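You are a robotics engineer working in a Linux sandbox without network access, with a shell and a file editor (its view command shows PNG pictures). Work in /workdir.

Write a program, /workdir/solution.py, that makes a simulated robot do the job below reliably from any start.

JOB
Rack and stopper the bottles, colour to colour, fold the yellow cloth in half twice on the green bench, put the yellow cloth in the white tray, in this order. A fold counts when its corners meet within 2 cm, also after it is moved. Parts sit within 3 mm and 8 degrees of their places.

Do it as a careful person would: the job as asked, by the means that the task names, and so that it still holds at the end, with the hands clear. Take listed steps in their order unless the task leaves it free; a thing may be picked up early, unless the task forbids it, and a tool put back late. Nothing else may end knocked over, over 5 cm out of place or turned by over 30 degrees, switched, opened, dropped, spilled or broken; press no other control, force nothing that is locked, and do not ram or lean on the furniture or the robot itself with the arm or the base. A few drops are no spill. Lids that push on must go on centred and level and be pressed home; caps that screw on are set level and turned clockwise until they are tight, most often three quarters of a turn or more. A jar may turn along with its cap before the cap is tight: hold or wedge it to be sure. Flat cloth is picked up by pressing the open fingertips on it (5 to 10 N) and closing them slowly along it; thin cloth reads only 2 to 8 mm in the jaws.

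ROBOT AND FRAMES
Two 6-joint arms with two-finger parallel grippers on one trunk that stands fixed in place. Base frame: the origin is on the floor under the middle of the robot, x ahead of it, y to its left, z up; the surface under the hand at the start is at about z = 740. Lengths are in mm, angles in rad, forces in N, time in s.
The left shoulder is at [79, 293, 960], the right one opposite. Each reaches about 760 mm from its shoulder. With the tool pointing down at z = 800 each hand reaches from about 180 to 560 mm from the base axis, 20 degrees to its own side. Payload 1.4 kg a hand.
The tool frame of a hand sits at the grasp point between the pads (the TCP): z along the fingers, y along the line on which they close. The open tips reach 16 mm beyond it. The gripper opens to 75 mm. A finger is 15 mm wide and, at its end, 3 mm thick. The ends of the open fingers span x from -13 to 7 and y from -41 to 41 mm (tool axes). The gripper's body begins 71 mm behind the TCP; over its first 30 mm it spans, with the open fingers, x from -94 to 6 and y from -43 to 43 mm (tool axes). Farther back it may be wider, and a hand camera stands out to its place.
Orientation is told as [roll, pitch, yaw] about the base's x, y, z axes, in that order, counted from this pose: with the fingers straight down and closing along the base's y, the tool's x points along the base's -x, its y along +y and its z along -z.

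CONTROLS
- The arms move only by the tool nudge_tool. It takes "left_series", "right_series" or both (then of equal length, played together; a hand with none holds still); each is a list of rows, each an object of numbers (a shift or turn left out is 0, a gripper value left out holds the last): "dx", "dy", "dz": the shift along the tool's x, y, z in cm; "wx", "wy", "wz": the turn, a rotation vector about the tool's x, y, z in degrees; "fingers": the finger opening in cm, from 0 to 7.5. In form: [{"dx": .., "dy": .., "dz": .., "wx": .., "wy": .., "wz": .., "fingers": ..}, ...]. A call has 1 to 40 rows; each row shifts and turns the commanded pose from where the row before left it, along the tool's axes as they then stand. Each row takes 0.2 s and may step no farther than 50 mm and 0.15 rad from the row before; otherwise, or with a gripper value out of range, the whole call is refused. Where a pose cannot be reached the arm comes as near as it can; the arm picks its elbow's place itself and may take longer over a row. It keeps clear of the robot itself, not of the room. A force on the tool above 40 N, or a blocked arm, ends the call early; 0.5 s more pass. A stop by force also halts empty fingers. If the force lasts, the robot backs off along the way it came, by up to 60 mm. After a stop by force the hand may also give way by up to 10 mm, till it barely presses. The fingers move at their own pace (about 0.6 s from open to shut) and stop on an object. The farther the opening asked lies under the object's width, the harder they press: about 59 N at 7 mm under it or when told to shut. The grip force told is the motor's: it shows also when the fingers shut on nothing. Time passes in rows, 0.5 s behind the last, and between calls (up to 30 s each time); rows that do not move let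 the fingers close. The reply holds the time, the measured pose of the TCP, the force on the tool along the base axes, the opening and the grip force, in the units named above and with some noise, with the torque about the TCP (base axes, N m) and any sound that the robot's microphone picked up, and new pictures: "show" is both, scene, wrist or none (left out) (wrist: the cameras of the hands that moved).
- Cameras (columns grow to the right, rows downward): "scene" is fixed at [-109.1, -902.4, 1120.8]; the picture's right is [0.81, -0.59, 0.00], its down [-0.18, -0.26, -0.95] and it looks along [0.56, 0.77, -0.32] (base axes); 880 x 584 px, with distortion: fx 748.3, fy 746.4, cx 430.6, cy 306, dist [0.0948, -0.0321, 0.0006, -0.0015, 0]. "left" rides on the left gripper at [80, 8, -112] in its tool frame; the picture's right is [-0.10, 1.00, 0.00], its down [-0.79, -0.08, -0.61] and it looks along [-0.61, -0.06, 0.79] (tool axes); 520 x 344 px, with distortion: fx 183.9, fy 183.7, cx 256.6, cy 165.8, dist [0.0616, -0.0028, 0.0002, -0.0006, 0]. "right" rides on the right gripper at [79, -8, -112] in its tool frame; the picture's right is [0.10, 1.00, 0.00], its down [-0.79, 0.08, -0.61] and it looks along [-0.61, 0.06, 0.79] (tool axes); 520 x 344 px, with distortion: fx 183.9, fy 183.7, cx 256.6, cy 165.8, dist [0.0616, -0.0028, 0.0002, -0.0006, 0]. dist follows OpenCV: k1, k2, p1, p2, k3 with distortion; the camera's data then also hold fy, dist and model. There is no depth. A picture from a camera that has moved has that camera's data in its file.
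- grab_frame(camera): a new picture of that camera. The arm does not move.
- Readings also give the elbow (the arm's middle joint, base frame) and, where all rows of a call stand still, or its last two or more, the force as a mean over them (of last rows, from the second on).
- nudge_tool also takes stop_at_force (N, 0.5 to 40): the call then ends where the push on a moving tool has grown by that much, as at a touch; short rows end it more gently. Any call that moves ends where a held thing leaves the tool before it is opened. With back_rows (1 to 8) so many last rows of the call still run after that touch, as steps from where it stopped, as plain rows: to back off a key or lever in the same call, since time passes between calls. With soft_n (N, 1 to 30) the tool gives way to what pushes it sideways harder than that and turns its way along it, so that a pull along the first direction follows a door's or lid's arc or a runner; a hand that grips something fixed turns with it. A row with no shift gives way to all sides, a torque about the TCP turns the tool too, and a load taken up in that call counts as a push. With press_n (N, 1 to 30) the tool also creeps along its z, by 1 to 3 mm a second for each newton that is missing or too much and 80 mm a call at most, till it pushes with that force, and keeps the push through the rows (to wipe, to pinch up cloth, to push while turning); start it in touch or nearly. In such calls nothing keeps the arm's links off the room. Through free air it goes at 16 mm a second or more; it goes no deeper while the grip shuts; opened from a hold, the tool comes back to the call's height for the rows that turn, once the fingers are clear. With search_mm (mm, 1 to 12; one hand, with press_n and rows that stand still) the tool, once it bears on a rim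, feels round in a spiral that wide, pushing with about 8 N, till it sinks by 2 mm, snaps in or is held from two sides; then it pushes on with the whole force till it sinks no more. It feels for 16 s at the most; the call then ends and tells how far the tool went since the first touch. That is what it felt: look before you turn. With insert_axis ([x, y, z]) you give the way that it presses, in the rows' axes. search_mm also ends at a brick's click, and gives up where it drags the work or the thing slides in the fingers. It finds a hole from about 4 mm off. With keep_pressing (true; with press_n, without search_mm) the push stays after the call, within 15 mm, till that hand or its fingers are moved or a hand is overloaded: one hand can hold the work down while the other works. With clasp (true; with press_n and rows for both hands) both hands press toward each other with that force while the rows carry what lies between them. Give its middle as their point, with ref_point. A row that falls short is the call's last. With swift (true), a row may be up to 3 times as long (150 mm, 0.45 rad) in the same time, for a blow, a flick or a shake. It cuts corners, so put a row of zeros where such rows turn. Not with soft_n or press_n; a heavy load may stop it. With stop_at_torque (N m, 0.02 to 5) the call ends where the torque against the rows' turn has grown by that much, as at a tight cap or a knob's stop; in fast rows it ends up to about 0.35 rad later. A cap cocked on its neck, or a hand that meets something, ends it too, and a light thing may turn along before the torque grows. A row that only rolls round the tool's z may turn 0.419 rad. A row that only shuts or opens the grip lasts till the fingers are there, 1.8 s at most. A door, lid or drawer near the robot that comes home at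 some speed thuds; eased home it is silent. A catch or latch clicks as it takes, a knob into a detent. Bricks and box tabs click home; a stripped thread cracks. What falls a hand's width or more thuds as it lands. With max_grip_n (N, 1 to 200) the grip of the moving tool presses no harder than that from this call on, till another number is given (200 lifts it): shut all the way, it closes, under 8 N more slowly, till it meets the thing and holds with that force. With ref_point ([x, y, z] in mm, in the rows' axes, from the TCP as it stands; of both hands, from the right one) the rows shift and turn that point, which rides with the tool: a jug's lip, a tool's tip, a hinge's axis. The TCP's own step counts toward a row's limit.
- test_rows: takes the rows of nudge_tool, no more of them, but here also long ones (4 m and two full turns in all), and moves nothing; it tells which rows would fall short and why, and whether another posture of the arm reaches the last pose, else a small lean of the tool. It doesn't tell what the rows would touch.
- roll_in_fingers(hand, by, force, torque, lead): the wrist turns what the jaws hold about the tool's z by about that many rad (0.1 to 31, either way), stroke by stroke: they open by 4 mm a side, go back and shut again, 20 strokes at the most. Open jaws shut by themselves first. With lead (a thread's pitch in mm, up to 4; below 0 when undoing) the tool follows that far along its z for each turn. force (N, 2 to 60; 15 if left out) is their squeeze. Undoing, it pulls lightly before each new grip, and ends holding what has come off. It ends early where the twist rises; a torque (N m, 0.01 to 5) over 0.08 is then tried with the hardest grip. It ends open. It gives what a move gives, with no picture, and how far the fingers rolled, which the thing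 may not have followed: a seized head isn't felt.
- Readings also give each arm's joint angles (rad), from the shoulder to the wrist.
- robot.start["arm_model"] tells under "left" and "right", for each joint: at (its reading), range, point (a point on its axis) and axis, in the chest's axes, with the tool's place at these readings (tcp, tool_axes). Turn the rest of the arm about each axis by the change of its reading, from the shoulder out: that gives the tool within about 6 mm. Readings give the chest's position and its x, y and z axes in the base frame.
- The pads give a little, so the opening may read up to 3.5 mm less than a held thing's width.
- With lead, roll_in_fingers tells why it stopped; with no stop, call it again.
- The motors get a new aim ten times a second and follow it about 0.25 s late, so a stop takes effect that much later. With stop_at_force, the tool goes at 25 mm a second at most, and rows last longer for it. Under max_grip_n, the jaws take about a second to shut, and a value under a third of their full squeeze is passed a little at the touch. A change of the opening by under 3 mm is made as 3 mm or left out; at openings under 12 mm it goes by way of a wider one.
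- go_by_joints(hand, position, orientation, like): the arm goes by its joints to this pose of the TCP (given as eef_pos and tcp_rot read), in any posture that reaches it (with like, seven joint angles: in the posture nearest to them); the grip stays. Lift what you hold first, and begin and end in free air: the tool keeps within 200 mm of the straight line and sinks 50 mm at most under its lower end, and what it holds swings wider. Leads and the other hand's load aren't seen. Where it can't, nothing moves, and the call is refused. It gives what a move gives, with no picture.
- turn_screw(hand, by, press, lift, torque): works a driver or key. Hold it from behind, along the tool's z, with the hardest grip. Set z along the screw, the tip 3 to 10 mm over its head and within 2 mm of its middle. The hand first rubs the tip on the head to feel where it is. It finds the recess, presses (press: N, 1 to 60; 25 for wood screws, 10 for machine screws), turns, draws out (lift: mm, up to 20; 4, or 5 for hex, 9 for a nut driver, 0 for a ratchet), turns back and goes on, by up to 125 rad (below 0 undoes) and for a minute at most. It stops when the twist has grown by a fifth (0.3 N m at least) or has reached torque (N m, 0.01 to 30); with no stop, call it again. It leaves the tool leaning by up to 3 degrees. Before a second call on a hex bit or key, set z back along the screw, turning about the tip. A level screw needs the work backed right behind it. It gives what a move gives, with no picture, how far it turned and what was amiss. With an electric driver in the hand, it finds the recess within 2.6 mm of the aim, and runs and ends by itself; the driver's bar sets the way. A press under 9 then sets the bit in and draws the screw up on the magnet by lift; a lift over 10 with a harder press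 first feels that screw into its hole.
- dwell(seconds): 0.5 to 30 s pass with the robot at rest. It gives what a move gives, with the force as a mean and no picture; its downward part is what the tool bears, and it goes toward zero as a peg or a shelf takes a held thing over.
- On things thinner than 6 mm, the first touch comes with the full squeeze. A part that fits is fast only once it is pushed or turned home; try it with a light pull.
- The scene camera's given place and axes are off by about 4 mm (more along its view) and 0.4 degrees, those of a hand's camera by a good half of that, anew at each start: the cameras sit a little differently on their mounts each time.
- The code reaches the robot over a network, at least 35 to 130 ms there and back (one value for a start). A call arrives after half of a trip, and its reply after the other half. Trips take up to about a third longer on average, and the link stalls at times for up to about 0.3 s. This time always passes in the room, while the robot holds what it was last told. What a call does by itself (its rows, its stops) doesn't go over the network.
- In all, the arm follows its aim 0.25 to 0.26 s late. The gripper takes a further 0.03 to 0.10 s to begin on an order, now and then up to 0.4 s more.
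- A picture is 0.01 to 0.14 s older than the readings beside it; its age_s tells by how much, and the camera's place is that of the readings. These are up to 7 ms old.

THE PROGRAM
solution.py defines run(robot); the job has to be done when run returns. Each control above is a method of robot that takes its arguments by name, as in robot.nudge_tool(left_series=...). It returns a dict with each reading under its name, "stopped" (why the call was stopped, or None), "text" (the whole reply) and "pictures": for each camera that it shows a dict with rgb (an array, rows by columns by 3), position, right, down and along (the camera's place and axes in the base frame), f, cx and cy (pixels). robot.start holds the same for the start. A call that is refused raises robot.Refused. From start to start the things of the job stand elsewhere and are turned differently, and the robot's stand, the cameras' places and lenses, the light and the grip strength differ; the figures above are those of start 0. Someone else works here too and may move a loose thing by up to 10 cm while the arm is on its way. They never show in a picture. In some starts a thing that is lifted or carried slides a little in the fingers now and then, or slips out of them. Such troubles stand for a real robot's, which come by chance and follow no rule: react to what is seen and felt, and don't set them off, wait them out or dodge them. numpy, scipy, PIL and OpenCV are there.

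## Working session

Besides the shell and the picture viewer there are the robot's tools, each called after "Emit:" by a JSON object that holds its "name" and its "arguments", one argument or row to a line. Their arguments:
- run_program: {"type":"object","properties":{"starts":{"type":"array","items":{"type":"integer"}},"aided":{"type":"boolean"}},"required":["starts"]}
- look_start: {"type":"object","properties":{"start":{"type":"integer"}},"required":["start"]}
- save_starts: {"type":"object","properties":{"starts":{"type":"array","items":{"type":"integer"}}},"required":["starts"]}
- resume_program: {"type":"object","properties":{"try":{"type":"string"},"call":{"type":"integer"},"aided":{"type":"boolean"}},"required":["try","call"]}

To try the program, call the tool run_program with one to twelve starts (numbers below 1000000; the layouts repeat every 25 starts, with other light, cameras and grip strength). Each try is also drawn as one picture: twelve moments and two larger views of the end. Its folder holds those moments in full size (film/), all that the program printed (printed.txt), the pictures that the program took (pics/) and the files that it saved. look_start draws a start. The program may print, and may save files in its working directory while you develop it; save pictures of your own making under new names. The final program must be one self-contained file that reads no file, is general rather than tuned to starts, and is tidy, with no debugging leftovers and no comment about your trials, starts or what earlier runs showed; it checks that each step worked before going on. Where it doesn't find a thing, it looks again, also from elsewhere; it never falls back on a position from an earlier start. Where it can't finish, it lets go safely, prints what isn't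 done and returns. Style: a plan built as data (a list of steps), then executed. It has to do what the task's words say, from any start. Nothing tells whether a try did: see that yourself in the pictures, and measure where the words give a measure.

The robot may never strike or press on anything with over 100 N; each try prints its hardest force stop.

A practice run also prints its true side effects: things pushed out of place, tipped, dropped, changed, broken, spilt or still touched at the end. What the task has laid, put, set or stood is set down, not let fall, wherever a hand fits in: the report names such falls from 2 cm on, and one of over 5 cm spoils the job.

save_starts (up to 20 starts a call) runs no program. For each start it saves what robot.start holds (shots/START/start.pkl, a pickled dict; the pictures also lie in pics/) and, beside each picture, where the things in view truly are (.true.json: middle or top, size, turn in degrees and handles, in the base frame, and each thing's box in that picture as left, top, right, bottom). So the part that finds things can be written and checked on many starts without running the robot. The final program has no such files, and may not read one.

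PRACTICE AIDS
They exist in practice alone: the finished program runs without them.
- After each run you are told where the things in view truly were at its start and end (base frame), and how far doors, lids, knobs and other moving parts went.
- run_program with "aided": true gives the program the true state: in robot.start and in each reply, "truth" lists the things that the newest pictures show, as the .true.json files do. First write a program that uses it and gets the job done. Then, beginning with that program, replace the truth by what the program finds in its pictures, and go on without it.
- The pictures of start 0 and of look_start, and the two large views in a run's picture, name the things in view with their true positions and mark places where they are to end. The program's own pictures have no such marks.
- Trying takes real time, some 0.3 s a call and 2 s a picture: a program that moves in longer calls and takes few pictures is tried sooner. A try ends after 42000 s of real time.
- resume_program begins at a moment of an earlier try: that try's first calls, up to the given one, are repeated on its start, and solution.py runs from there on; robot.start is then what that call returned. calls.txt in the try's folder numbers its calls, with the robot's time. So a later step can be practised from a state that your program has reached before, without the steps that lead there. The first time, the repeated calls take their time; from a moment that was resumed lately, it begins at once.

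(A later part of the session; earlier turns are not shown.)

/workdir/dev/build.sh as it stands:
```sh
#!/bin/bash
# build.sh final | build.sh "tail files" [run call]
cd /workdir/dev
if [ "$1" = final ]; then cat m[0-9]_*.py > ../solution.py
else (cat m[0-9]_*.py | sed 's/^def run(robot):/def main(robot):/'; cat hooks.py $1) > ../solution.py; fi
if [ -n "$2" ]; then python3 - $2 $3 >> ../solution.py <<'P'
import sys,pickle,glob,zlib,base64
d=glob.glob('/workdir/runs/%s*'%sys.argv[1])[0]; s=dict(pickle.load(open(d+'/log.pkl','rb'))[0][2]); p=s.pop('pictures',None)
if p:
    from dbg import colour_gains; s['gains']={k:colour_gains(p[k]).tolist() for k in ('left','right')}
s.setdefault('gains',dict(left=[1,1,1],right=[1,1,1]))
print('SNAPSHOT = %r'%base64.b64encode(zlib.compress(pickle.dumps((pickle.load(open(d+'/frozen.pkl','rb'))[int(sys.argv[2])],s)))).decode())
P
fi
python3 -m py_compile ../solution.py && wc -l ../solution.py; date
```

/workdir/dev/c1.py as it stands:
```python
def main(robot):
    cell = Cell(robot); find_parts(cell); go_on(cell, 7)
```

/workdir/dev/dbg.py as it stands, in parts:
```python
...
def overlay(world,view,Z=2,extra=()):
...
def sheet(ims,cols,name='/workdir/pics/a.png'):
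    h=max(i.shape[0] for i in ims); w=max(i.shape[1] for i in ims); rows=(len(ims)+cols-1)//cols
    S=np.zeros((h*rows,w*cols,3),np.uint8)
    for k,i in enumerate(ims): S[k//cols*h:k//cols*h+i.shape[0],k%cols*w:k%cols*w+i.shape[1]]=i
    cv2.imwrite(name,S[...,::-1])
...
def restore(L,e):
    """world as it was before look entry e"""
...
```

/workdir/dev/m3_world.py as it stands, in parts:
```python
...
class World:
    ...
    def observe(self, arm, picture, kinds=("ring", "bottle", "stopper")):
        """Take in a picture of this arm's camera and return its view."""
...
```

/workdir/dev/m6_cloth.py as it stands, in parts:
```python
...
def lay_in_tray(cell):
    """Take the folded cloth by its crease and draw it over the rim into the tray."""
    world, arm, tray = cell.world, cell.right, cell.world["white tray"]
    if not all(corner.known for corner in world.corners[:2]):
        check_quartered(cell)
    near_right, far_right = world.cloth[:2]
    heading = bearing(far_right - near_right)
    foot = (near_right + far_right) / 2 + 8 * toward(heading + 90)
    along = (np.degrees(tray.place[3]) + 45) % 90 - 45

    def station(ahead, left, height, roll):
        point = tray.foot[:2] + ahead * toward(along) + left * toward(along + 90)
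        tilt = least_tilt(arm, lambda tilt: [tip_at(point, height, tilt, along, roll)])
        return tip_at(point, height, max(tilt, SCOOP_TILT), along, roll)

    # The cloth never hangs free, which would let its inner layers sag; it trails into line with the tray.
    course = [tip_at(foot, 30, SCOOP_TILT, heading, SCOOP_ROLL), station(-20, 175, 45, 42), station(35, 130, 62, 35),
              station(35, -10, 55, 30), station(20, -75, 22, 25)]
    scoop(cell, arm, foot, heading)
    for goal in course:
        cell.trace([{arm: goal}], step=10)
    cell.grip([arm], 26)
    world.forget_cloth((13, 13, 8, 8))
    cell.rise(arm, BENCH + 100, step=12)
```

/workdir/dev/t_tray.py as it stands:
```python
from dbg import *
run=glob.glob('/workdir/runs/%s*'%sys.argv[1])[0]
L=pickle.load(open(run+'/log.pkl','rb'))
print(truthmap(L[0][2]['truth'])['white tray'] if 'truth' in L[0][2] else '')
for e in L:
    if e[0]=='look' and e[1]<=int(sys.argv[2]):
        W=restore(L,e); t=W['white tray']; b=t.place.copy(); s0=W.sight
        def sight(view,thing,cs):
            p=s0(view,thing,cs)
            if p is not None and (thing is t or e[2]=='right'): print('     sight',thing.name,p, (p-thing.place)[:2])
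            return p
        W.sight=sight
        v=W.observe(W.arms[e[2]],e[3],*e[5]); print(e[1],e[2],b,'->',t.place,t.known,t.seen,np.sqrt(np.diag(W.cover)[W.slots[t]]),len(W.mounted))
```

View /workdir/pics/a.png

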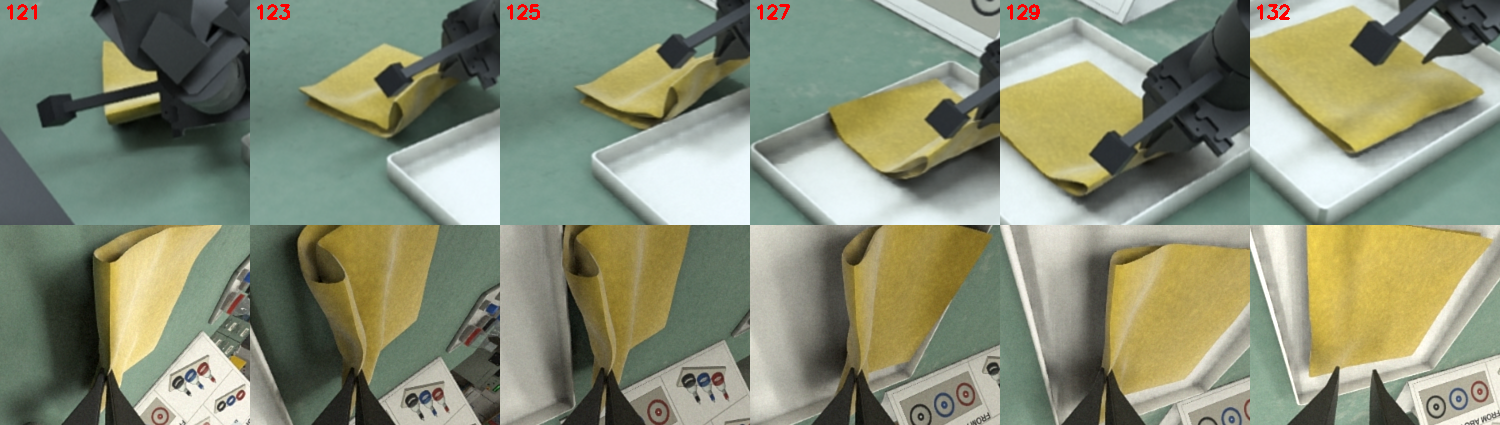

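```bash
cd /workdir/dev; python3 - <<'E'
s=open('m6_cloth.py').read()
s=s.replace('station(-20, 175, 45, 42), station(35, 130, 62, 35),','station(-30, 175, 52, 42), station(15, 135, 72, 35),').replace('station(35, -10, 55, 30), station(20, -75, 22, 25)]','station(15, -10, 58, 30), station(5, -75, 22, 25)]')
open('m6_cloth.py','w').write(s)
E
./build.sh c1.py
```

```text
1873 ../solution.py
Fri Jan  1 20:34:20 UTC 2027
```

Emit:
{"name": "run_program", "arguments": {
  "starts": [150,151,152,153,155,156,157,158,160,162,163,164],
  "aided": true
}}

```text
start 150: the program ran to its end; ended at 96 s after 41 calls; force stops 0; side effects: none; picture: runs/129_start150/film.png
truly, at the start (base frame, mm): bottle rack middle [440.0, 160.0, 753.0], turned -90.0 degrees; red density bottle middle [638.0, 95.0, 783.0], turned -90.0 degrees; red stopper middle [569.0, 167.0, 765.0], turned -90.0 degrees; blue density bottle middle [639.0, 239.0, 783.0], turned -90.0 degrees; blue stopper middle [568.0, 95.0, 765.0], turned -90.0 degrees; black density bottle middle [639.0, 167.0, 783.0], turned -90.0 degrees; black stopper middle [569.0, 239.0, 765.0], turned -90.0 degrees; yellow cloth middle [514.0, -160.0, 741.0], its own corners [[367.0, -326.0, 741.0], [664.0, -329.0, 742.0], [662.0, 10.0, 741.0], [364.0, 6.0, 746.0]], 100% lying open; green bench top [520.0, -160.0, 740.0], turned -90.0 degrees; cloth tray top [510.0, -490.0, 744.0], turned -90.0 degrees; white tray middle [510.0, -490.0, 752.0], turned -90.0 degrees
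truly, at the end (base frame, mm): bottle rack middle [440.0, 160.0, 753.0], turned -90.0 degrees; red density bottle middle [638.0, 95.0, 783.0], turned -90.0 degrees; red stopper middle [569.0, 167.0, 765.0], turned -90.0 degrees; blue density bottle middle [639.0, 239.0, 783.0], turned -90.0 degrees; blue stopper middle [568.0, 95.0, 765.0], turned -90.0 degrees; black density bottle middle [639.0, 167.0, 783.0], turned -90.0 degrees; black stopper middle [569.0, 239.0, 765.0], turned -90.0 degrees; yellow cloth middle [514.0, -160.0, 741.0], its own corners [[367.0, -326.0, 741.0], [664.0, -329.0, 742.0], [662.0, 10.0, 741.0], [364.0, 6.0, 746.0]], 100% lying open; green bench top [520.0, -160.0, 740.0], turned -90.0 degrees; cloth tray top [510.0, -490.0, 744.0], turned -90.0 degrees; bottle tray middle [609.0, 167.0, 748.0], turned -90.0 degrees; density bottle leaflet middle [785.0, -198.0, 873.0], turned -95.0 degrees; white tray middle [510.0, -490.0, 752.0], turned -90.0 degrees

start 151: the program ran to its end; ended at 236 s after 122 calls; force stops 0; side effects: none; picture: runs/129_start151/film.png
truly, at the start (base frame, mm): bottle rack middle [440.0, 310.0, 753.0], turned -90.0 degrees; red density bottle middle [626.0, 237.0, 783.0], turned -90.0 degrees; red stopper middle [556.0, 309.0, 765.0], turned -90.0 degrees; blue density bottle middle [626.0, 381.0, 783.0], turned -90.0 degrees; blue stopper middle [556.0, 237.0, 765.0], turned -90.0 degrees; black density bottle middle [626.0, 309.0, 783.0], turned -90.0 degrees; black stopper middle [556.0, 381.0, 765.0], turned -90.0 degrees; yellow cloth middle [514.0, -10.0, 741.0], its own corners [[367.0, -176.0, 741.0], [664.0, -179.0, 742.0], [662.0, 160.0, 741.0], [364.0, 156.0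, 746.0]], 100% lying open; green bench top [520.0, -10.0, 740.0], turned -90.0 degrees; cloth tray top [510.0, -340.0, 744.0], turned -90.0 degrees; white tray middle [510.0, -340.0, 752.0], turned -90.0 degrees
truly, at the end (base frame, mm): bottle rack middle [440.0, 310.0, 753.0], turned -90.0 degrees; red density bottle middle [626.0, 237.0, 783.0], turned -90.0 degrees; red stopper middle [556.0, 309.0, 765.0], turned -90.0 degrees; blue density bottle middle [626.0, 381.0, 783.0], turned -90.0 degrees; blue stopper middle [556.0, 237.0, 765.0], turned -90.0 degrees; black density bottle middle [626.0, 309.0, 783.0], turned -90.0 degrees; black stopper middle [556.0, 381.0, 765.0], turned -90.0 degrees; yellow cloth middle [515.0, -345.0, 748.0], its own corners [[589.0, -271.0, 746.0], [593.0, -273.0, 745.0], [594.0, -270.0, 749.0], [592.0, -270.0, 747.0]], 26% lying open; green bench top [520.0, -10.0, 740.0], turned -90.0 degrees; cloth tray top [510.0, -340.0, 744.0], turned -90.0 degrees; white tray middle [510.0, -340.0, 752.0], turned -90.0 degrees; bottle tray middle [596.0, 309.0, 748.0], turned -90.0 degrees

start 152: the program ran to its end; ended at 213 s after 108 calls; force stops 0; side effects: none; picture: runs/129_start152/film.png
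truly, at the start (base frame, mm): bottle rack middle [440.0, 260.0, 753.0], turned -90.0 degrees; red density bottle middle [637.0, 177.0, 783.0], turned -90.0 degrees; red stopper middle [568.0, 249.0, 765.0], turned -90.0 degrees; blue density bottle middle [638.0, 321.0, 783.0], turned -90.0 degrees; blue stopper middle [567.0, 177.0, 765.0], turned -90.0 degrees; black density bottle middle [638.0, 249.0, 783.0], turned -90.0 degrees; black stopper middle [568.0, 321.0, 765.0], turned -90.0 degrees; yellow cloth middle [514.0, -60.0, 741.0], its own corners [[367.0, -226.0, 741.0], [664.0, -229.0, 742.0], [662.0, 110.0, 741.0], [364.0, 106.0, 746.0]], 100% lying open; green bench top [520.0, -60.0, 740.0], turned -90.0 degrees; cloth tray top [510.0, -390.0, 744.0], turned -90.0 degrees; bottle tray middle [608.0, 249.0, 748.0], turned -90.0 degrees; white tray middle [510.0, -390.0, 752.0], turned -90.0 degrees
truly, at the end (base frame, mm): bottle rack middle [440.0, 260.0, 753.0], turned -90.0 degrees; red density bottle middle [637.0, 177.0, 783.0], turned -90.0 degrees; red stopper middle [568.0, 249.0, 765.0], turned -90.0 degrees; blue density bottle middle [638.0, 321.0, 783.0], turned -90.0 degrees; blue stopper middle [567.0, 177.0, 765.0], turned -90.0 degrees; black density bottle middle [638.0, 249.0, 783.0], turned -90.0 degrees; black stopper middle [568.0, 321.0, 765.0], turned -90.0 degrees; yellow cloth middle [503.0, -396.0, 748.0], its own corners [[564.0, -311.0, 746.0], [574.0, -317.0, 745.0], [574.0, -314.0, 749.0], [570.0, -310.0, 748.0]], 26% lying open; green bench top [520.0, -60.0, 740.0], turned -90.0 degrees; cloth tray top [510.0, -390.0, 744.0], turned -90.0 degrees; white tray middle [510.0, -390.0, 752.0], turned -90.0 degrees
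truly, parts that move: chest of test sheets this monday drawer slides from 0 (shut) to 260 (open) mm: 0 at the start, 0 to 0 on the way, 0 at the end; chest of test sheets this tuesday drawer slides from 0 (shut) to 260 (open) mm: 0 at the start, 0 to 0 on the way, 0 at the end

start 153: the program ran to its end; ended at 208 s after 102 calls; force stops 0; side effects: none; picture: runs/129_start153/film.png
truly, at the start (base frame, mm): bottle rack middle [440.0, 210.0, 753.0], turned -90.0 degrees; red density bottle middle [641.0, 131.0, 783.0], turned -86.0 degrees; red stopper middle [566.0, 198.0, 765.0], turned -86.0 degrees; blue density bottle middle [631.0, 275.0, 783.0], turned -86.0 degrees; blue stopper middle [571.0, 126.0, 765.0], turned -86.0 degrees; black density bottle middle [636.0, 203.0, 783.0], turned -86.0 degrees; black stopper middle [561.0, 270.0, 765.0], turned -86.0 degrees; yellow cloth middle [514.0, -110.0, 741.0], its own corners [[367.0, -276.0, 741.0], [664.0, -279.0, 742.0], [662.0, 60.0, 741.0], [364.0, 56.0, 746.0]], 100% lying open; green bench top [520.0, -110.0, 740.0], turned -90.0 degrees; cloth tray top [510.0, -440.0, 744.0], turned -90.0 degrees; white tray middle [510.0, -440.0, 752.0], turned -90.0 degrees
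truly, at the end (base frame, mm): bottle rack middle [440.0, 210.0, 753.0], turned -90.0 degrees; red density bottle middle [641.0, 131.0, 783.0], turned -86.0 degrees; red stopper middle [566.0, 198.0, 765.0], turned -86.0 degrees; blue density bottle middle [631.0, 275.0, 783.0], turned -86.0 degrees; blue stopper middle [571.0, 126.0, 765.0], turned -86.0 degrees; black density bottle middle [636.0, 203.0, 783.0], turned -86.0 degrees; black stopper middle [561.0, 270.0, 765.0], turned -86.0 degrees; yellow cloth middle [526.0, -444.0, 748.0], its own corners [[597.0, -372.0, 746.0], [605.0, -376.0, 745.0], [612.0, -375.0, 748.0], [607.0, -374.0, 746.0]], 27% lying open; green bench top [520.0, -110.0, 740.0], turned -90.0 degrees; cloth tray top [510.0, -440.0, 744.0], turned -90.0 degrees; white tray middle [510.0, -440.0, 752.0], turned -90.0 degrees
truly, parts that move: chest of test sheets this monday drawer slides from 0 (shut) to 260 (open) mm: 0 at the start, 0 to 0 on the way, 0 at the end

start 155: the program ran to its end; ended at 226 s after 108 calls; force stops 0; side effects: none; picture: runs/129_start155/film.png
truly, at the start (base frame, mm): bottle rack middle [440.0, 360.0, 753.0], turned -90.0 degrees; red density bottle middle [620.0, 288.0, 783.0], turned -90.0 degrees; red stopper middle [550.0, 360.0, 765.0], turned -90.0 degrees; blue density bottle middle [620.0, 432.0, 783.0], turned -90.0 degrees; blue stopper middle [550.0, 288.0, 765.0], turned -90.0 degrees; black density bottle middle [620.0, 360.0, 783.0], turned -90.0 degrees; black stopper middle [550.0, 432.0, 765.0], turned -90.0 degrees; yellow cloth middle [514.0, 40.0, 741.0], its own corners [[367.0, -126.0, 741.0], [664.0, -129.0, 742.0], [662.0, 210.0, 741.0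], [364.0, 206.0, 746.0]], 100% lying open; green bench top [520.0, 40.0, 740.0], turned -90.0 degrees; cloth tray top [510.0, -290.0, 744.0], turned -90.0 degrees; bottle tray middle [590.0, 360.0, 748.0], turned -90.0 degrees; white tray middle [510.0, -290.0, 752.0], turned -90.0 degrees
truly, at the end (base frame, mm): bottle rack middle [440.0, 360.0, 753.0], turned -90.0 degrees; red density bottle middle [620.0, 288.0, 783.0], turned -90.0 degrees; blue density bottle middle [620.0, 432.0, 783.0], turned -90.0 degrees; black density bottle middle [620.0, 360.0, 783.0], turned -90.0 degrees; black stopper middle [550.0, 432.0, 765.0], turned -90.0 degrees; yellow cloth middle [512.0, -300.0, 748.0], its own corners [[578.0, -220.0, 746.0], [584.0, -223.0, 745.0], [590.0, -224.0, 749.0], [584.0, -220.0, 747.0]], 27% lying open; green bench top [520.0, 40.0, 740.0], turned -90.0 degrees; cloth tray top [510.0, -290.0, 744.0], turned -90.0 degrees; white tray middle [510.0, -290.0, 752.0], turned -90.0 degrees; bottle tray middle [590.0, 360.0, 748.0], turned -90.0 degrees; density bottle leaflet middle [784.0, -31.0, 873.0], turned -89.0 degrees
truly, parts that move: chest of test sheets this monday drawer slides from 0 (shut) to 260 (open) mm: 0 at the start, 0 to 0 on the way, 0 at the end; chest of test sheets this tuesday drawer slides from 0 (shut) to 260 (open) mm: 0 at the start, 0 to 0 on the way, 0 at the end

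start 156: the program ran to its end; ended at 209 s after 102 calls; force stops 0; side effects: none; picture: runs/129_start156/film.png
truly, at the start (base frame, mm): bottle rack middle [440.0, 310.0, 753.0], turned -90.0 degrees; red density bottle middle [626.0, 231.0, 783.0], turned -89.0 degrees; red stopper middle [555.0, 303.0, 765.0], turned -89.0 degrees; blue density bottle middle [624.0, 375.0, 783.0], turned -89.0 degrees; blue stopper middle [556.0, 231.0, 765.0], turned -89.0 degrees; black density bottle middle [625.0, 303.0, 783.0], turned -89.0 degrees; black stopper middle [554.0, 375.0, 765.0], turned -89.0 degrees; yellow cloth middle [514.0, -10.0, 741.0], its own corners [[367.0, -176.0, 741.0], [664.0, -179.0, 742.0], [662.0, 160.0, 741.0], [364.0, 156.0, 746.0]], 100% lying open; green bench top [520.0, -10.0, 740.0], turned -90.0 degrees; cloth tray top [510.0, -340.0, 744.0], turned -90.0 degrees
truly, at the end (base frame, mm): bottle rack middle [440.0, 310.0, 753.0], turned -90.0 degrees; red density bottle middle [626.0, 231.0, 783.0], turned -89.0 degrees; red stopper middle [555.0, 303.0, 765.0], turned -89.0 degrees; blue density bottle middle [624.0, 375.0, 783.0], turned -89.0 degrees; blue stopper middle [556.0, 231.0, 765.0], turned -89.0 degrees; black density bottle middle [625.0, 303.0, 783.0], turned -89.0 degrees; black stopper middle [554.0, 375.0, 765.0], turned -89.0 degrees; yellow cloth middle [514.0, -341.0, 748.0], its own corners [[586.0, -263.0, 746.0], [590.0, -265.0, 745.0], [590.0, -263.0, 749.0], [588.0, -264.0, 747.0]], 26% lying open; green bench top [520.0, -10.0, 740.0], turned -90.0 degrees; cloth tray top [510.0, -340.0, 744.0], turned -90.0 degrees; white tray middle [510.0, -340.0, 752.0], turned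 -90.0 degrees; bottle tray middle [595.0, 303.0, 748.0], turned -89.0 degrees
truly, parts that move: chest of test sheets this monday drawer slides from 0 (shut) to 260 (open) mm: 0 at the start, 0 to 0 on the way, 0 at the end; chest of test sheets this tuesday drawer slides from 0 (shut) to 260 (open) mm: 0 at the start, 0 to 0 on the way, 0 at the end

start 157: the program ran to its end; ended at 220 s after 108 calls; force stops 0; side effects: none; picture: runs/129_start157/film.png
truly, at the start (base frame, mm): bottle rack middle [440.0, 360.0, 753.0], turned -90.0 degrees; red density bottle middle [622.0, 281.0, 783.0], turned -92.0 degrees; red stopper middle [554.0, 355.0, 765.0], turned -92.0 degrees; blue density bottle middle [626.0, 425.0, 783.0], turned -92.0 degrees; blue stopper middle [552.0, 284.0, 765.0], turned -92.0 degrees; black density bottle middle [624.0, 353.0, 783.0], turned -92.0 degrees; black stopper middle [556.0, 427.0, 765.0], turned -92.0 degrees; yellow cloth middle [514.0, 40.0, 741.0], its own corners [[367.0, -126.0, 741.0], [664.0, -129.0, 742.0], [662.0, 210.0, 741.0], [364.0, 206.0, 746.0]], 100% lying open; green bench top [520.0, 40.0, 740.0], turned -90.0 degrees; cloth tray top [510.0, -290.0, 744.0], turned -90.0 degrees; white tray middle [510.0, -290.0, 752.0], turned -90.0 degrees
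truly, at the end (base frame, mm): bottle rack middle [440.0, 360.0, 753.0], turned -90.0 degrees; red density bottle middle [622.0, 281.0, 783.0], turned -92.0 degrees; red stopper middle [554.0, 355.0, 765.0], turned -92.0 degrees; blue density bottle middle [626.0, 425.0, 783.0], turned -92.0 degrees; blue stopper middle [552.0, 284.0, 765.0], turned -92.0 degrees; black density bottle middle [624.0, 353.0, 783.0], turned -92.0 degrees; black stopper middle [556.0, 427.0, 765.0], turned -92.0 degrees; yellow cloth middle [521.0, -296.0, 748.0], its own corners [[580.0, -212.0, 746.0], [587.0, -216.0, 745.0], [596.0, -214.0, 747.0], [590.0, -212.0, 746.0]], 28% lying open; green bench top [520.0, 40.0, 740.0], turned -90.0 degrees; cloth tray top [510.0, -290.0, 744.0], turned -90.0 degrees; white tray middle [510.0, -290.0, 752.0], turned -90.0 degrees; bottle tray middle [594.0, 354.0, 748.0], turned -92.0 degrees
truly, parts that move: chest of test sheets this monday drawer slides from 0 (shut) to 260 (open) mm: 0 at the start, 0 to 0 on the way, 0 at the end

start 158: the program ran to its end; ended at 222 s after 116 calls; force stops 0; side effects: none; picture: runs/129_start158/film.png
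truly, at the start (base frame, mm): bottle rack middle [440.0, 210.0, 753.0], turned -90.0 degrees; red density bottle middle [632.0, 119.0, 783.0], turned -90.0 degrees; red stopper middle [562.0, 191.0, 765.0], turned -90.0 degrees; blue density bottle middle [631.0, 263.0, 783.0], turned -90.0 degrees; blue stopper middle [562.0, 119.0, 765.0], turned -90.0 degrees; black density bottle middle [632.0, 191.0, 783.0], turned -90.0 degrees; black stopper middle [561.0, 263.0, 765.0], turned -90.0 degrees; yellow cloth middle [514.0, -110.0, 741.0], its own corners [[367.0, -276.0, 741.0], [664.0, -279.0, 742.0], [662.0, 60.0, 741.0], [364.0, 56.0, 746.0]], 100% lying open; green bench top [520.0, -110.0, 740.0], turned -90.0 degrees; cloth tray top [510.0, -440.0, 744.0], turned -90.0 degrees
truly, at the end (base frame, mm): bottle rack middle [440.0, 210.0, 753.0], turned -90.0 degrees; red density bottle middle [632.0, 119.0, 783.0], turned -90.0 degrees; red stopper middle [562.0, 191.0, 765.0], turned -90.0 degrees; blue density bottle middle [631.0, 263.0, 783.0], turned -90.0 degrees; blue stopper middle [562.0, 119.0, 765.0], turned -90.0 degrees; black density bottle middle [632.0, 191.0, 783.0], turned -90.0 degrees; black stopper middle [561.0, 263.0, 765.0], turned -90.0 degrees; yellow cloth middle [521.0, -448.0, 748.0], its own corners [[590.0, -372.0, 746.0], [598.0, -376.0, 745.0], [604.0, -377.0, 748.0], [600.0, -373.0, 746.0]], 27% lying open; green bench top [520.0, -110.0, 740.0], turned -90.0 degrees; cloth tray top [510.0, -440.0, 744.0], turned -90.0 degrees; white tray middle [510.0, -440.0, 752.0], turned -90.0 degrees
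truly, parts that move: chest of test sheets this monday drawer slides from 0 (shut) to 260 (open) mm: 0 at the start, 0 to 0 on the way, 0 at the end

start 160: the program ran to its end; ended at 198 s after 102 calls; force stops 0; side effects: none; picture: runs/129_start160/film.png
truly, at the start (base frame, mm): bottle rack middle [440.0, 260.0, 753.0], turned -90.0 degrees; red density bottle middle [639.0, 187.0, 783.0], turned -89.0 degrees; red stopper middle [567.0, 257.0, 765.0], turned -89.0 degrees; blue density bottle middle [635.0, 331.0, 783.0], turned -89.0 degrees; blue stopper middle [569.0, 185.0, 765.0], turned -89.0 degrees; black density bottle middle [637.0, 259.0, 783.0], turned -89.0 degrees; black stopper middle [565.0, 329.0, 765.0], turned -89.0 degrees; yellow cloth middle [514.0, -60.0, 741.0], its own corners [[367.0, -226.0, 741.0], [664.0, -229.0, 742.0], [662.0, 110.0, 741.0], [364.0, 106.0, 746.0]], 100% lying open; green bench top [520.0, -60.0, 740.0], turned -90.0 degrees; cloth tray top [510.0, -390.0, 744.0], turned -90.0 degrees
truly, at the end (base frame, mm): bottle rack middle [440.0, 260.0, 753.0], turned -90.0 degrees; red density bottle middle [639.0, 187.0, 783.0], turned -89.0 degrees; red stopper middle [567.0, 257.0, 765.0], turned -89.0 degrees; blue density bottle middle [635.0, 331.0, 783.0], turned -89.0 degrees; blue stopper middle [569.0, 185.0, 765.0], turned -89.0 degrees; black density bottle middle [637.0, 259.0, 783.0], turned -89.0 degrees; black stopper middle [565.0, 329.0, 765.0], turned -89.0 degrees; yellow cloth middle [511.0, -395.0, 748.0], its own corners [[580.0, -315.0, 746.0], [582.0, -316.0, 745.0], [582.0, -314.0, 749.0], [578.0, -314.0, 747.0]], 26% lying open; green bench top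 [520.0, -60.0, 740.0], turned -90.0 degrees; cloth tray top [510.0, -390.0, 744.0], turned -90.0 degrees; white tray middle [510.0, -390.0, 752.0], turned -90.0 degrees
truly, parts that move: chest of test sheets this monday drawer slides from 0 (shut) to 260 (open) mm: 0 at the start, 0 to 0 on the way, 0 at the end

start 162: the program ran to its end; ended at 204 s after 102 calls; force stops 0; side effects: none; picture: runs/129_start162/film.png
truly, at the start (base frame, mm): bottle rack middle [440.0, 260.0, 753.0], turned -90.0 degrees; red density bottle middle [644.0, 195.0, 783.0], turned -89.0 degrees; red stopper middle [573.0, 266.0, 765.0], turned -89.0 degrees; blue density bottle middle [642.0, 339.0, 783.0], turned -89.0 degrees; blue stopper middle [574.0, 194.0, 765.0], turned -89.0 degrees; black density bottle middle [643.0, 267.0, 783.0], turned -89.0 degrees; black stopper middle [572.0, 338.0, 765.0], turned -89.0 degrees; yellow cloth middle [514.0, -60.0, 741.0], its own corners [[367.0, -226.0, 741.0], [664.0, -229.0, 742.0], [662.0, 110.0, 741.0], [364.0, 106.0, 746.0]], 100% lying open; green bench top [520.0, -60.0, 740.0], turned -90.0 degrees; cloth tray top [510.0, -390.0, 744.0], turned -90.0 degrees; bottle tray middle [613.0, 267.0, 748.0], turned -89.0 degrees; white tray middle [510.0, -390.0, 752.0], turned -90.0 degrees
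truly, at the end (base frame, mm): bottle rack middle [440.0, 260.0, 753.0], turned -90.0 degrees; red density bottle middle [644.0, 195.0, 783.0], turned -89.0 degrees; red stopper middle [573.0, 266.0, 765.0], turned -89.0 degrees; blue density bottle middle [642.0, 339.0, 783.0], turned -89.0 degrees; blue stopper middle [574.0, 194.0, 765.0], turned -89.0 degrees; black density bottle middle [643.0, 267.0, 783.0], turned -89.0 degrees; black stopper middle [572.0, 338.0, 765.0], turned -89.0 degrees; yellow cloth middle [515.0, -398.0, 748.0], its own corners [[588.0, -323.0, 746.0], [592.0, -325.0, 745.0], [594.0, -322.0, 749.0], [591.0, -322.0, 747.0]], 26% lying open; green bench top [520.0, -60.0, 740.0], turned -90.0 degrees; cloth tray top [510.0, -390.0, 744.0], turned -90.0 degrees; white tray middle [510.0, -390.0, 752.0], turned -90.0 degrees

start 163: the program ran to its end; ended at 205 s after 102 calls; force stops 0; side effects: none; picture: runs/129_start163/film.png
truly, at the start (base frame, mm): bottle rack middle [440.0, 260.0, 753.0], turned -90.0 degrees; red density bottle middle [637.0, 188.0, 783.0], turned -92.0 degrees; red stopper middle [570.0, 263.0, 765.0], turned -92.0 degrees; blue density bottle middle [643.0, 332.0, 783.0], turned -92.0 degrees; blue stopper middle [567.0, 191.0, 765.0], turned -92.0 degrees; black density bottle middle [640.0, 260.0, 783.0], turned -92.0 degrees; black stopper middle [573.0, 335.0, 765.0], turned -92.0 degrees; yellow cloth middle [514.0, -60.0, 741.0], its own corners [[367.0, -226.0, 741.0], [664.0, -229.0, 742.0], [662.0, 110.0, 741.0], [364.0, 106.0, 746.0]], 100% lying open; green bench top [520.0, -60.0, 740.0], turned -90.0 degrees; cloth tray top [510.0, -390.0, 744.0], turned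 -90.0 degrees
truly, at the end (base frame, mm): bottle rack middle [440.0, 260.0, 753.0], turned -90.0 degrees; red density bottle middle [637.0, 188.0, 783.0], turned -92.0 degrees; red stopper middle [570.0, 263.0, 765.0], turned -92.0 degrees; blue density bottle middle [643.0, 332.0, 783.0], turned -92.0 degrees; blue stopper middle [567.0, 191.0, 765.0], turned -92.0 degrees; black density bottle middle [640.0, 260.0, 783.0], turned -92.0 degrees; black stopper middle [573.0, 335.0, 765.0], turned -92.0 degrees; yellow cloth middle [514.0, -394.0, 748.0], its own corners [[580.0, -314.0, 746.0], [586.0, -317.0, 745.0], [589.0, -314.0, 749.0], [585.0, -314.0, 747.0]], 27% lying open; green bench top [520.0, -60.0, 740.0], turned -90.0 degrees; cloth tray top [510.0, -390.0, 744.0], turned -90.0 degrees; white tray middle [510.0, -390.0, 752.0], turned -90.0 degrees

start 164: the program ran to its end; ended at 229 s after 113 calls; force stops 0; side effects: none; picture: runs/129_start164/film.png
truly, at the start (base frame, mm): bottle rack middle [440.0, 160.0, 753.0], turned -90.0 degrees; red density bottle middle [626.0, 81.0, 783.0], turned -91.0 degrees; red stopper middle [557.0, 154.0, 765.0], turned -91.0 degrees; blue density bottle middle [627.0, 225.0, 783.0], turned -91.0 degrees; blue stopper middle [556.0, 82.0, 765.0], turned -91.0 degrees; black density bottle middle [627.0, 153.0, 783.0], turned -91.0 degrees; black stopper middle [557.0, 226.0, 765.0], turned -91.0 degrees; yellow cloth middle [514.0, -160.0, 741.0], its own corners [[367.0, -326.0, 741.0], [664.0, -329.0, 742.0], [662.0, 10.0, 741.0], [364.0, 6.0, 746.0]], 100% lying open; green bench top [520.0, -160.0, 740.0], turned -90.0 degrees; cloth tray top [510.0, -490.0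, 744.0], turned -90.0 degrees
truly, at the end (base frame, mm): bottle rack middle [440.0, 160.0, 753.0], turned -90.0 degrees; red density bottle middle [626.0, 81.0, 783.0], turned -91.0 degrees; red stopper middle [557.0, 154.0, 765.0], turned -91.0 degrees; blue density bottle middle [627.0, 225.0, 783.0], turned -91.0 degrees; blue stopper middle [556.0, 82.0, 765.0], turned -91.0 degrees; black density bottle middle [627.0, 153.0, 783.0], turned -91.0 degrees; black stopper middle [557.0, 226.0, 765.0], turned -91.0 degrees; yellow cloth middle [553.0, -487.0, 748.0], its own corners [[638.0, -426.0, 746.0], [640.0, -428.0, 745.0], [640.0, -424.0, 749.0], [638.0, -424.0, 747.0]], 26% lying open; green bench top [520.0, -160.0, 740.0], turned -90.0 degrees; cloth tray top [510.0, -490.0, 744.0], turned -90.0 degrees; white tray middle [510.0, -490.0, 752.0], turned -90.0 degrees
```

```bash
cd /workdir/dev; ./c.sh 129
```

```text
129/150 |  |  find the cloth and the tray: cannot find the white tray. |  find the cloth and the tray: the cloth or the tray was not found.
129/151 |  | f1 R5,-4 L4,-1 | in36,2 | p 10,20/9,22 w5.6 | s4.0 | Q 12 [-6,-4],[-3,-9],[2,1] h-24 | E 6 [-3,-1],[1,-3],[2,0]
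129/152 |  | f1 R6,-1 L1,-1 | in39,2 | p 6,19/6,19 w5.1 | s2.9 | Q 15 [-6,-1],[5,-11],[3,-3] h-10 | E 12 [-6,-1],[4,-7],[4,-4]
129/153 |  | f1 R8,-1 L2,1 | in33,-2 | p 10,21/10,22 w5.3 | s2.9 | Q 14 [-12,2],[-3,-7],[2,2] h-16 | E 15 [-10,2],[-2,-2],[5,-1]
129/155 |  | f1 R5,-1 L2,1 | in36,-0 | p 8,20/8,22 w4.9 | s5.9 | Q 11 [-9,0],[-3,-7],[2,0] h-16 | E 13 [-6,0],[0,-3],[6,-4]
129/156 |  | f1 R7,-2 L3,1 | in36,0 | p 10,21/9,23 w5.3 | s6.2 | Q 9 [-4,-4],[0,-8],[2,-1] h-24 | E 5 [-2,1],[2,-1],[2,1]
129/157 |  | f1 R9,-1 L1,1 | in34,-0 | p 10,20/10,21 w5.4 | s3.6 | Q 12 [-10,1],[-5,-8],[2,-1] h-16 | E 16 [-10,0],[-3,-4],[6,-2]
129/158 |  | f1 R5,-1 L1,0 | in36,-1 | p 12,20/12,21 w5.0 | s3.7 | Q 13 [-11,1],[-3,-7],[2,-1] h-15 | E 15 [-10,1],[-2,-3],[4,-4]
129/160 |  | f1 R3,-3 L2,-2 | in36,2 | p 19,25/22,31 w3.5 | s6.1 | Q 10 [0,-7],[1,-10],[3,-1] h-22 | E 5 [2,-1],[4,-2],[4,0]
129/162 |  | f1 R6,-2 L2,0 | in36,2 | p 10,22/10,23 w5.4 | s3.2 | Q 11 [-5,-3],[-2,-7],[2,2] h-24 | E 7 [-3,-1],[1,-3],[3,0]
129/163 |  | f1 R8,-1 L3,0 | in36,-0 | p 10,20/10,20 w5.1 | s3.0 | Q 11 [-9,-1],[-3,-8],[1,2] h-15 | E 9 [-5,0],[1,-3],[4,0]
129/164 |  | f1 R7,-1 L4,0 | in35,2 | p 30,32/31,33 w3.5 | s3.2 | Q 12 [-2,-5],[2,-9],[4,2] h-22 | E 6 [0,-2],[2,-4],[2,0]
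```

```bash
cd /workdir/dev; python3 t_tray.py 129_start150 41 | cut -c1-170; grep "^#\|Trying" ../runs/129_start150/printed.txt | sed -n 13,40p | cut -c1-120; python3 t_tray.py 129_start164 200 | grep -v "sight [rb]" | cut -c1-170 | sed -n '4,22p;$p'
```

```text
[ 510. -490.]
3 left [  0.   0. 740.   0.] -> [  0.   0. 740.   0.] False False [1. 1. 1. 1.] 1
5 left [  0.   0. 740.   0.] -> [  0.   0. 740.   0.] False False [1.01 1.01 1.   1.  ] 1
7 left [  0.   0. 740.   0.] -> [  0.   0. 740.   0.] False False [1.01 1.01 1.   1.  ] 1
10 left [  0.   0. 740.   0.] -> [  0.   0. 740.   0.] False False [1.02 1.02 1.   1.  ] 1
     sight white tray [ 510. -510.  740.    0.] [0. 0.]
12 left [  0.   0. 740.   0.] -> [ 504.13 -494.7   740.      0.01] True True [19.86  6.65  0.3   0.03] 1
15 right [ 504.13 -494.7   740.      0.01] -> [ 504.13 -494.7   740.      0.01] False False [19.86  6.66  0.3   0.03] 2
16 right [ 504.13 -494.7   740.      0.01] -> [ 504.13 -494.7   740.      0.01] False False [19.86  6.66  0.3   0.03] 2
18 right [ 504.13 -494.7   740.      0.01] -> [ 506.66 -494.28  740.      0.01] False False [11.78  6.17  0.3   0.02] 2
19 right [ 506.66 -494.28  740.      0.01] -> [ 506.66 -494.28  740.      0.01] False False [11.79  6.17  0.3   0.02] 2
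21 right [ 506.66 -494.28  740.      0.01] -> [ 508.05 -494.16  740.      0.01] False False [8.68 5.72 0.3  0.02] 2
22 right [ 508.05 -494.16  740.      0.01] -> [ 508.05 -494.16  740.      0.01] False False [8.68 5.72 0.3  0.02] 2
24 right [ 508.05 -494.16  740.      0.01] -> [ 507.09 -493.45  740.      0.01] False False [8.45 5.53 0.3  0.02] 2
25 right [ 507.09 -493.45  740.      0.01] -> [ 507.09 -493.45  740.      0.01] False False [8.45 5.53 0.3  0.02] 2
28 left [ 507.09 -493.45  740.      0.01] -> [ 507.75 -494.25  740.      0.01] False False [8.35 5.4  0.3  0.02] 2
31 right [ 507.75 -494.25  740.      0.01] -> [ 507.79 -493.62  740.      0.01] False False [8.11 5.3  0.3  0.02] 2
32 right [ 507.79 -493.62  740.      0.01] -> [ 507.79 -493.62  740.      0.01] False False [8.11 5.31 0.3  0.02] 2
34 right [ 507.79 -493.62  740.      0.01] -> [ 507.9  -493.42  740.      0.01] False False [8.1  5.26 0.3  0.02] 2
35 right [ 507.9  -493.42  740.      0.01] -> [ 507.9  -493.42  740.      0.01] False False [8.1  5.27 0.3  0.02] 2
37 right [ 507.9  -493.42  740.      0.01] -> [ 507.83 -493.4   740.      0.01] False False [8.08 5.26 0.3  0.02] 2
     sight white tray [ 524.   -148.    740.     -1.57] [0. 0.]
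38 right [ 507.83 -493.4   740.      0.01] -> [ 524.   -148.    740.     -1.57] True False [100.  100.    0.3   0.3] 2
40 right [ 524.   -148.    740.     -1.57] -> [ 524.   -148.    740.     -1.57] False False [100.  100.    0.3   0.3] 2
41 right [ 524.   -148.    740.     -1.57] -> [ 524.   -148.    740.     -1.57] False False [100.  100.    0.3   0.3] 2
#13 32s move_both<park:968<find_cloth_and_tray:1408 L[309.1 316.3 939.4] t15 w75.0 F[ 2. -1.  1.] 
#14 33s move<find_tray:1365<find_cloth_and_tray:1409 R[ 399.9 -381.5  950.5] t12 w75.0 F[-6.  1. -2.] 
#15 34s look_both<look:992<find_tray:1367 R[ 400.2 -381.6  950.6] t12 w75.0 F[-4.  2. -0.] 
#16 35s look_both<look:992<find_tray:1368 R[ 400.3 -381.6  950.7] t12 w75.0 F[-4.  1. -1.] 
#17 40s move<find_tray:1365<find_cloth_and_tray:1409 R[ 400.4 -258.9  950.7] t12 w75.0 F[-3. -1. -1.] 
#18 41s look_both<look:992<find_tray:1367 R[ 400.4 -258.9  950.8] t12 w75.0 F[-3. -2. -1.] 
#19 42s look_both<look:992<find_tray:1368 R[ 398.9 -258.2  953.2] t14 w75.0 F[-3. -1. -2.] 
#20 47s move<find_tray:1365<find_cloth_and_tray:1409 R[ 398.4 -481.2  949.5] t12 w75.0 F[-6.  4. -3.] 
#21 47s look_both<look:992<find_tray:1367 R[ 398.9 -481.4  949.8] t12 w75.0 F[-3.  2. -2.] 
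#22 48s look_both<look:992<find_tray:1368 R[ 398.7 -482.1  949.3] t12 w75.0 F[-3.  2. -1.] 
#23 54s move<find_tray:1365<find_cloth_and_tray:1409 R[ 401.8 -137.2  950.1] t12 w75.0 F[-6. -4. -3.] 
#24 55s look_both<look:992<find_tray:1367 R[ 401.7 -137.2  950.2] t12 w75.0 F[-3. -3. -1.] 
#25 56s look_both<look:992<find_tray:1368 R[ 403.  -138.5  950.9] t11 w75.0 F[-3. -2. -1.] 
Trying to find the cloth and the tray: cannot find the white tray.
Trying to find the cloth and the tray: the cloth or the tray was not found.
#26 60s move_both<park:968<find_cloth_and_tray:1406 R[ 310.4 -315.   940.4] t15 w75.0 F[4. 1. 0.] 
#27 64s move<find_cloth:1391<find_cloth_and_tray:1407 L[382.5 -22.3 928.3] t23 w12.0 F[-4.  3. -1.] 
#28 65s look_both<look:992<find_cloth:1392 L[382.5 -22.4 928.4] t23 w12.0 F[-2.  3. -1.] 
#29 71s move_both<park:968<find_cloth_and_tray:1408 L[309.  315.6 939.6] t15 w75.0 F[ 2. -1. -0.] 
#30 73s move<find_tray:1365<find_cloth_and_tray:1409 R[ 400.1 -379.6  948.6] t12 w75.0 F[-4.  0. -1.] 
#31 74s look_both<look:992<find_tray:1367 R[ 400.1 -379.6  948.7] t12 w75.0 F[-3.  0. -1.] 
#32 75s look_both<look:992<find_tray:1368 R[ 400.1 -379.7  949.4] t12 w75.0 F[-2.  0. -2.] 
#33 79s move<find_tray:1365<find_cloth_and_tray:1409 R[ 399.6 -260.   949.4] t12 w75.0 F[-5. -1. -3.] 
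#34 80s look_both<look:992<find_tray:1367 R[ 399.9 -259.9  949.9] t12 w75.0 F[-4. -1. -1.] 
#35 80s look_both<look:992<find_tray:1368 R[ 400.2 -260.1  950.4] t12 w75.0 F[-4. -1. -1.] 
#36 86s move<find_tray:1365<find_cloth_and_tray:1409 R[ 401.3 -481.7  950.9] t12 w75.0 F[-5.  4. -2.] 
#37 87s look_both<look:992<find_tray:1367 R[ 401.4 -481.9  951. ] t12 w75.0 F[-3.  2. -2.] 
#38 88s look_both<look:992<find_tray:1368 R[ 401.4 -481.7  951. ] t12 w75.0 F[-3.  2. -1.] 
7 left [  0.   0. 740.   0.] -> [  0.   0. 740.   0.] False False [1.01 1.01 1.   1.  ] 1
10 left [  0.   0. 740.   0.] -> [  0.   0. 740.   0.] False False [1.02 1.02 1.   1.  ] 1
     sight white tray [ 514. -502.  740.    0.] [0. 0.]
12 left [  0.   0. 740.   0.] -> [ 510.54 -497.29  740.      0.  ] True True [20.2   6.84  0.3   0.03] 1
15 right [ 510.54 -497.29  740.      0.  ] -> [ 508.57 -495.37  740.      0.  ] False False [8.68 5.72 0.3  0.02] 2
     sight white tray [ 510. -490.  740.    0.] [0. 0.]
16 right [ 508.57 -495.37  740.      0.  ] -> [ 510. -490.  740.    0.] True False [100.  100.    0.3   0.3] 2
18 right [ 510. -490.  740.    0.] -> [ 510. -490.  740.    0.] False False [100.  100.    0.3   0.3] 2
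     sight white tray [ 528.   -486.    740.     -1.47] [0. 0.]
19 right [ 510. -490.  740.    0.] -> [ 523.06 -476.84  740.     -1.56] True True [9.05 6.76 0.3  0.02] 2
     sight white tray [ 529.08 -480.86  740.     -1.56] [ 6.02 -4.02]
21 right [ 523.06 -476.84  740.     -1.56] -> [ 523.71 -477.84  740.     -1.56] True False [8.36 6.31 0.3  0.02] 2
     sight white tray [ 525.29 -496.72  740.     -1.56] [  1.57 -18.89]
23 right [ 523.71 -477.84  740.     -1.56] -> [ 523.84 -479.66  740.     -1.56] True True [7.88 5.58 0.3  0.01] 2
     sight white tray [ 523.84 -479.66  740.     -1.56] [0. 0.]
25 right [ 523.84 -479.66  740.     -1.56] -> [ 522.84 -477.35  740.02   -1.57] True True [7.73 4.99 0.3  0.01] 2
29 left [ 522.84 -477.35  740.02   -1.57] -> [ 522.71 -477.19  740.02   -1.56] True False [7.72 4.97 0.3  0.01] 2
29 right [ 522.71 -477.19  740.02   -1.56] -> [ 522.96 -476.95  740.02   -1.57] True False [7.54 4.71 0.3  0.01] 2
31 left [ 522.96 -476.95  740.02   -1.57] -> [ 522.93 -477.08  740.02   -1.57] True False [7.54 4.7  0.3  0.01] 2
113 right [ 531.75 -485.93  740.12   -1.56] -> [ 531.75 -485.93  740.12   -1.56] True False [6.55 3.91 0.3  0.01] 2
```

```bash
cd /workdir/dev; cat > t_tray2.py <<'E'
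from dbg import *
ims=[]
for r,calls in eval(sys.argv[1]):
  L=pickle.load(open(glob.glob('/workdir/runs/%s*'%r)[0]+'/log.pkl','rb'))
  for e in L:
    if e[0]=='look' and e[1] in calls:
        W=restore(L,e); v=W.observe(W.arms[e[2]],e[3],*e[5]); t=W['white tray']; 
        if not t.known: t.known=True
        I=overlay(W,v,1); S=np.dstack([v.shares['white'],v.shares['green'],v.shares['yellow']]); ims+=[I,(S*255).astype(np.uint8)]
sheet([i[:260] for i in ims],2)
E
python3 t_tray2.py "[('129_start150',(16,22)),('129_start164',(16,19))]"
```

```text
(no output)
```

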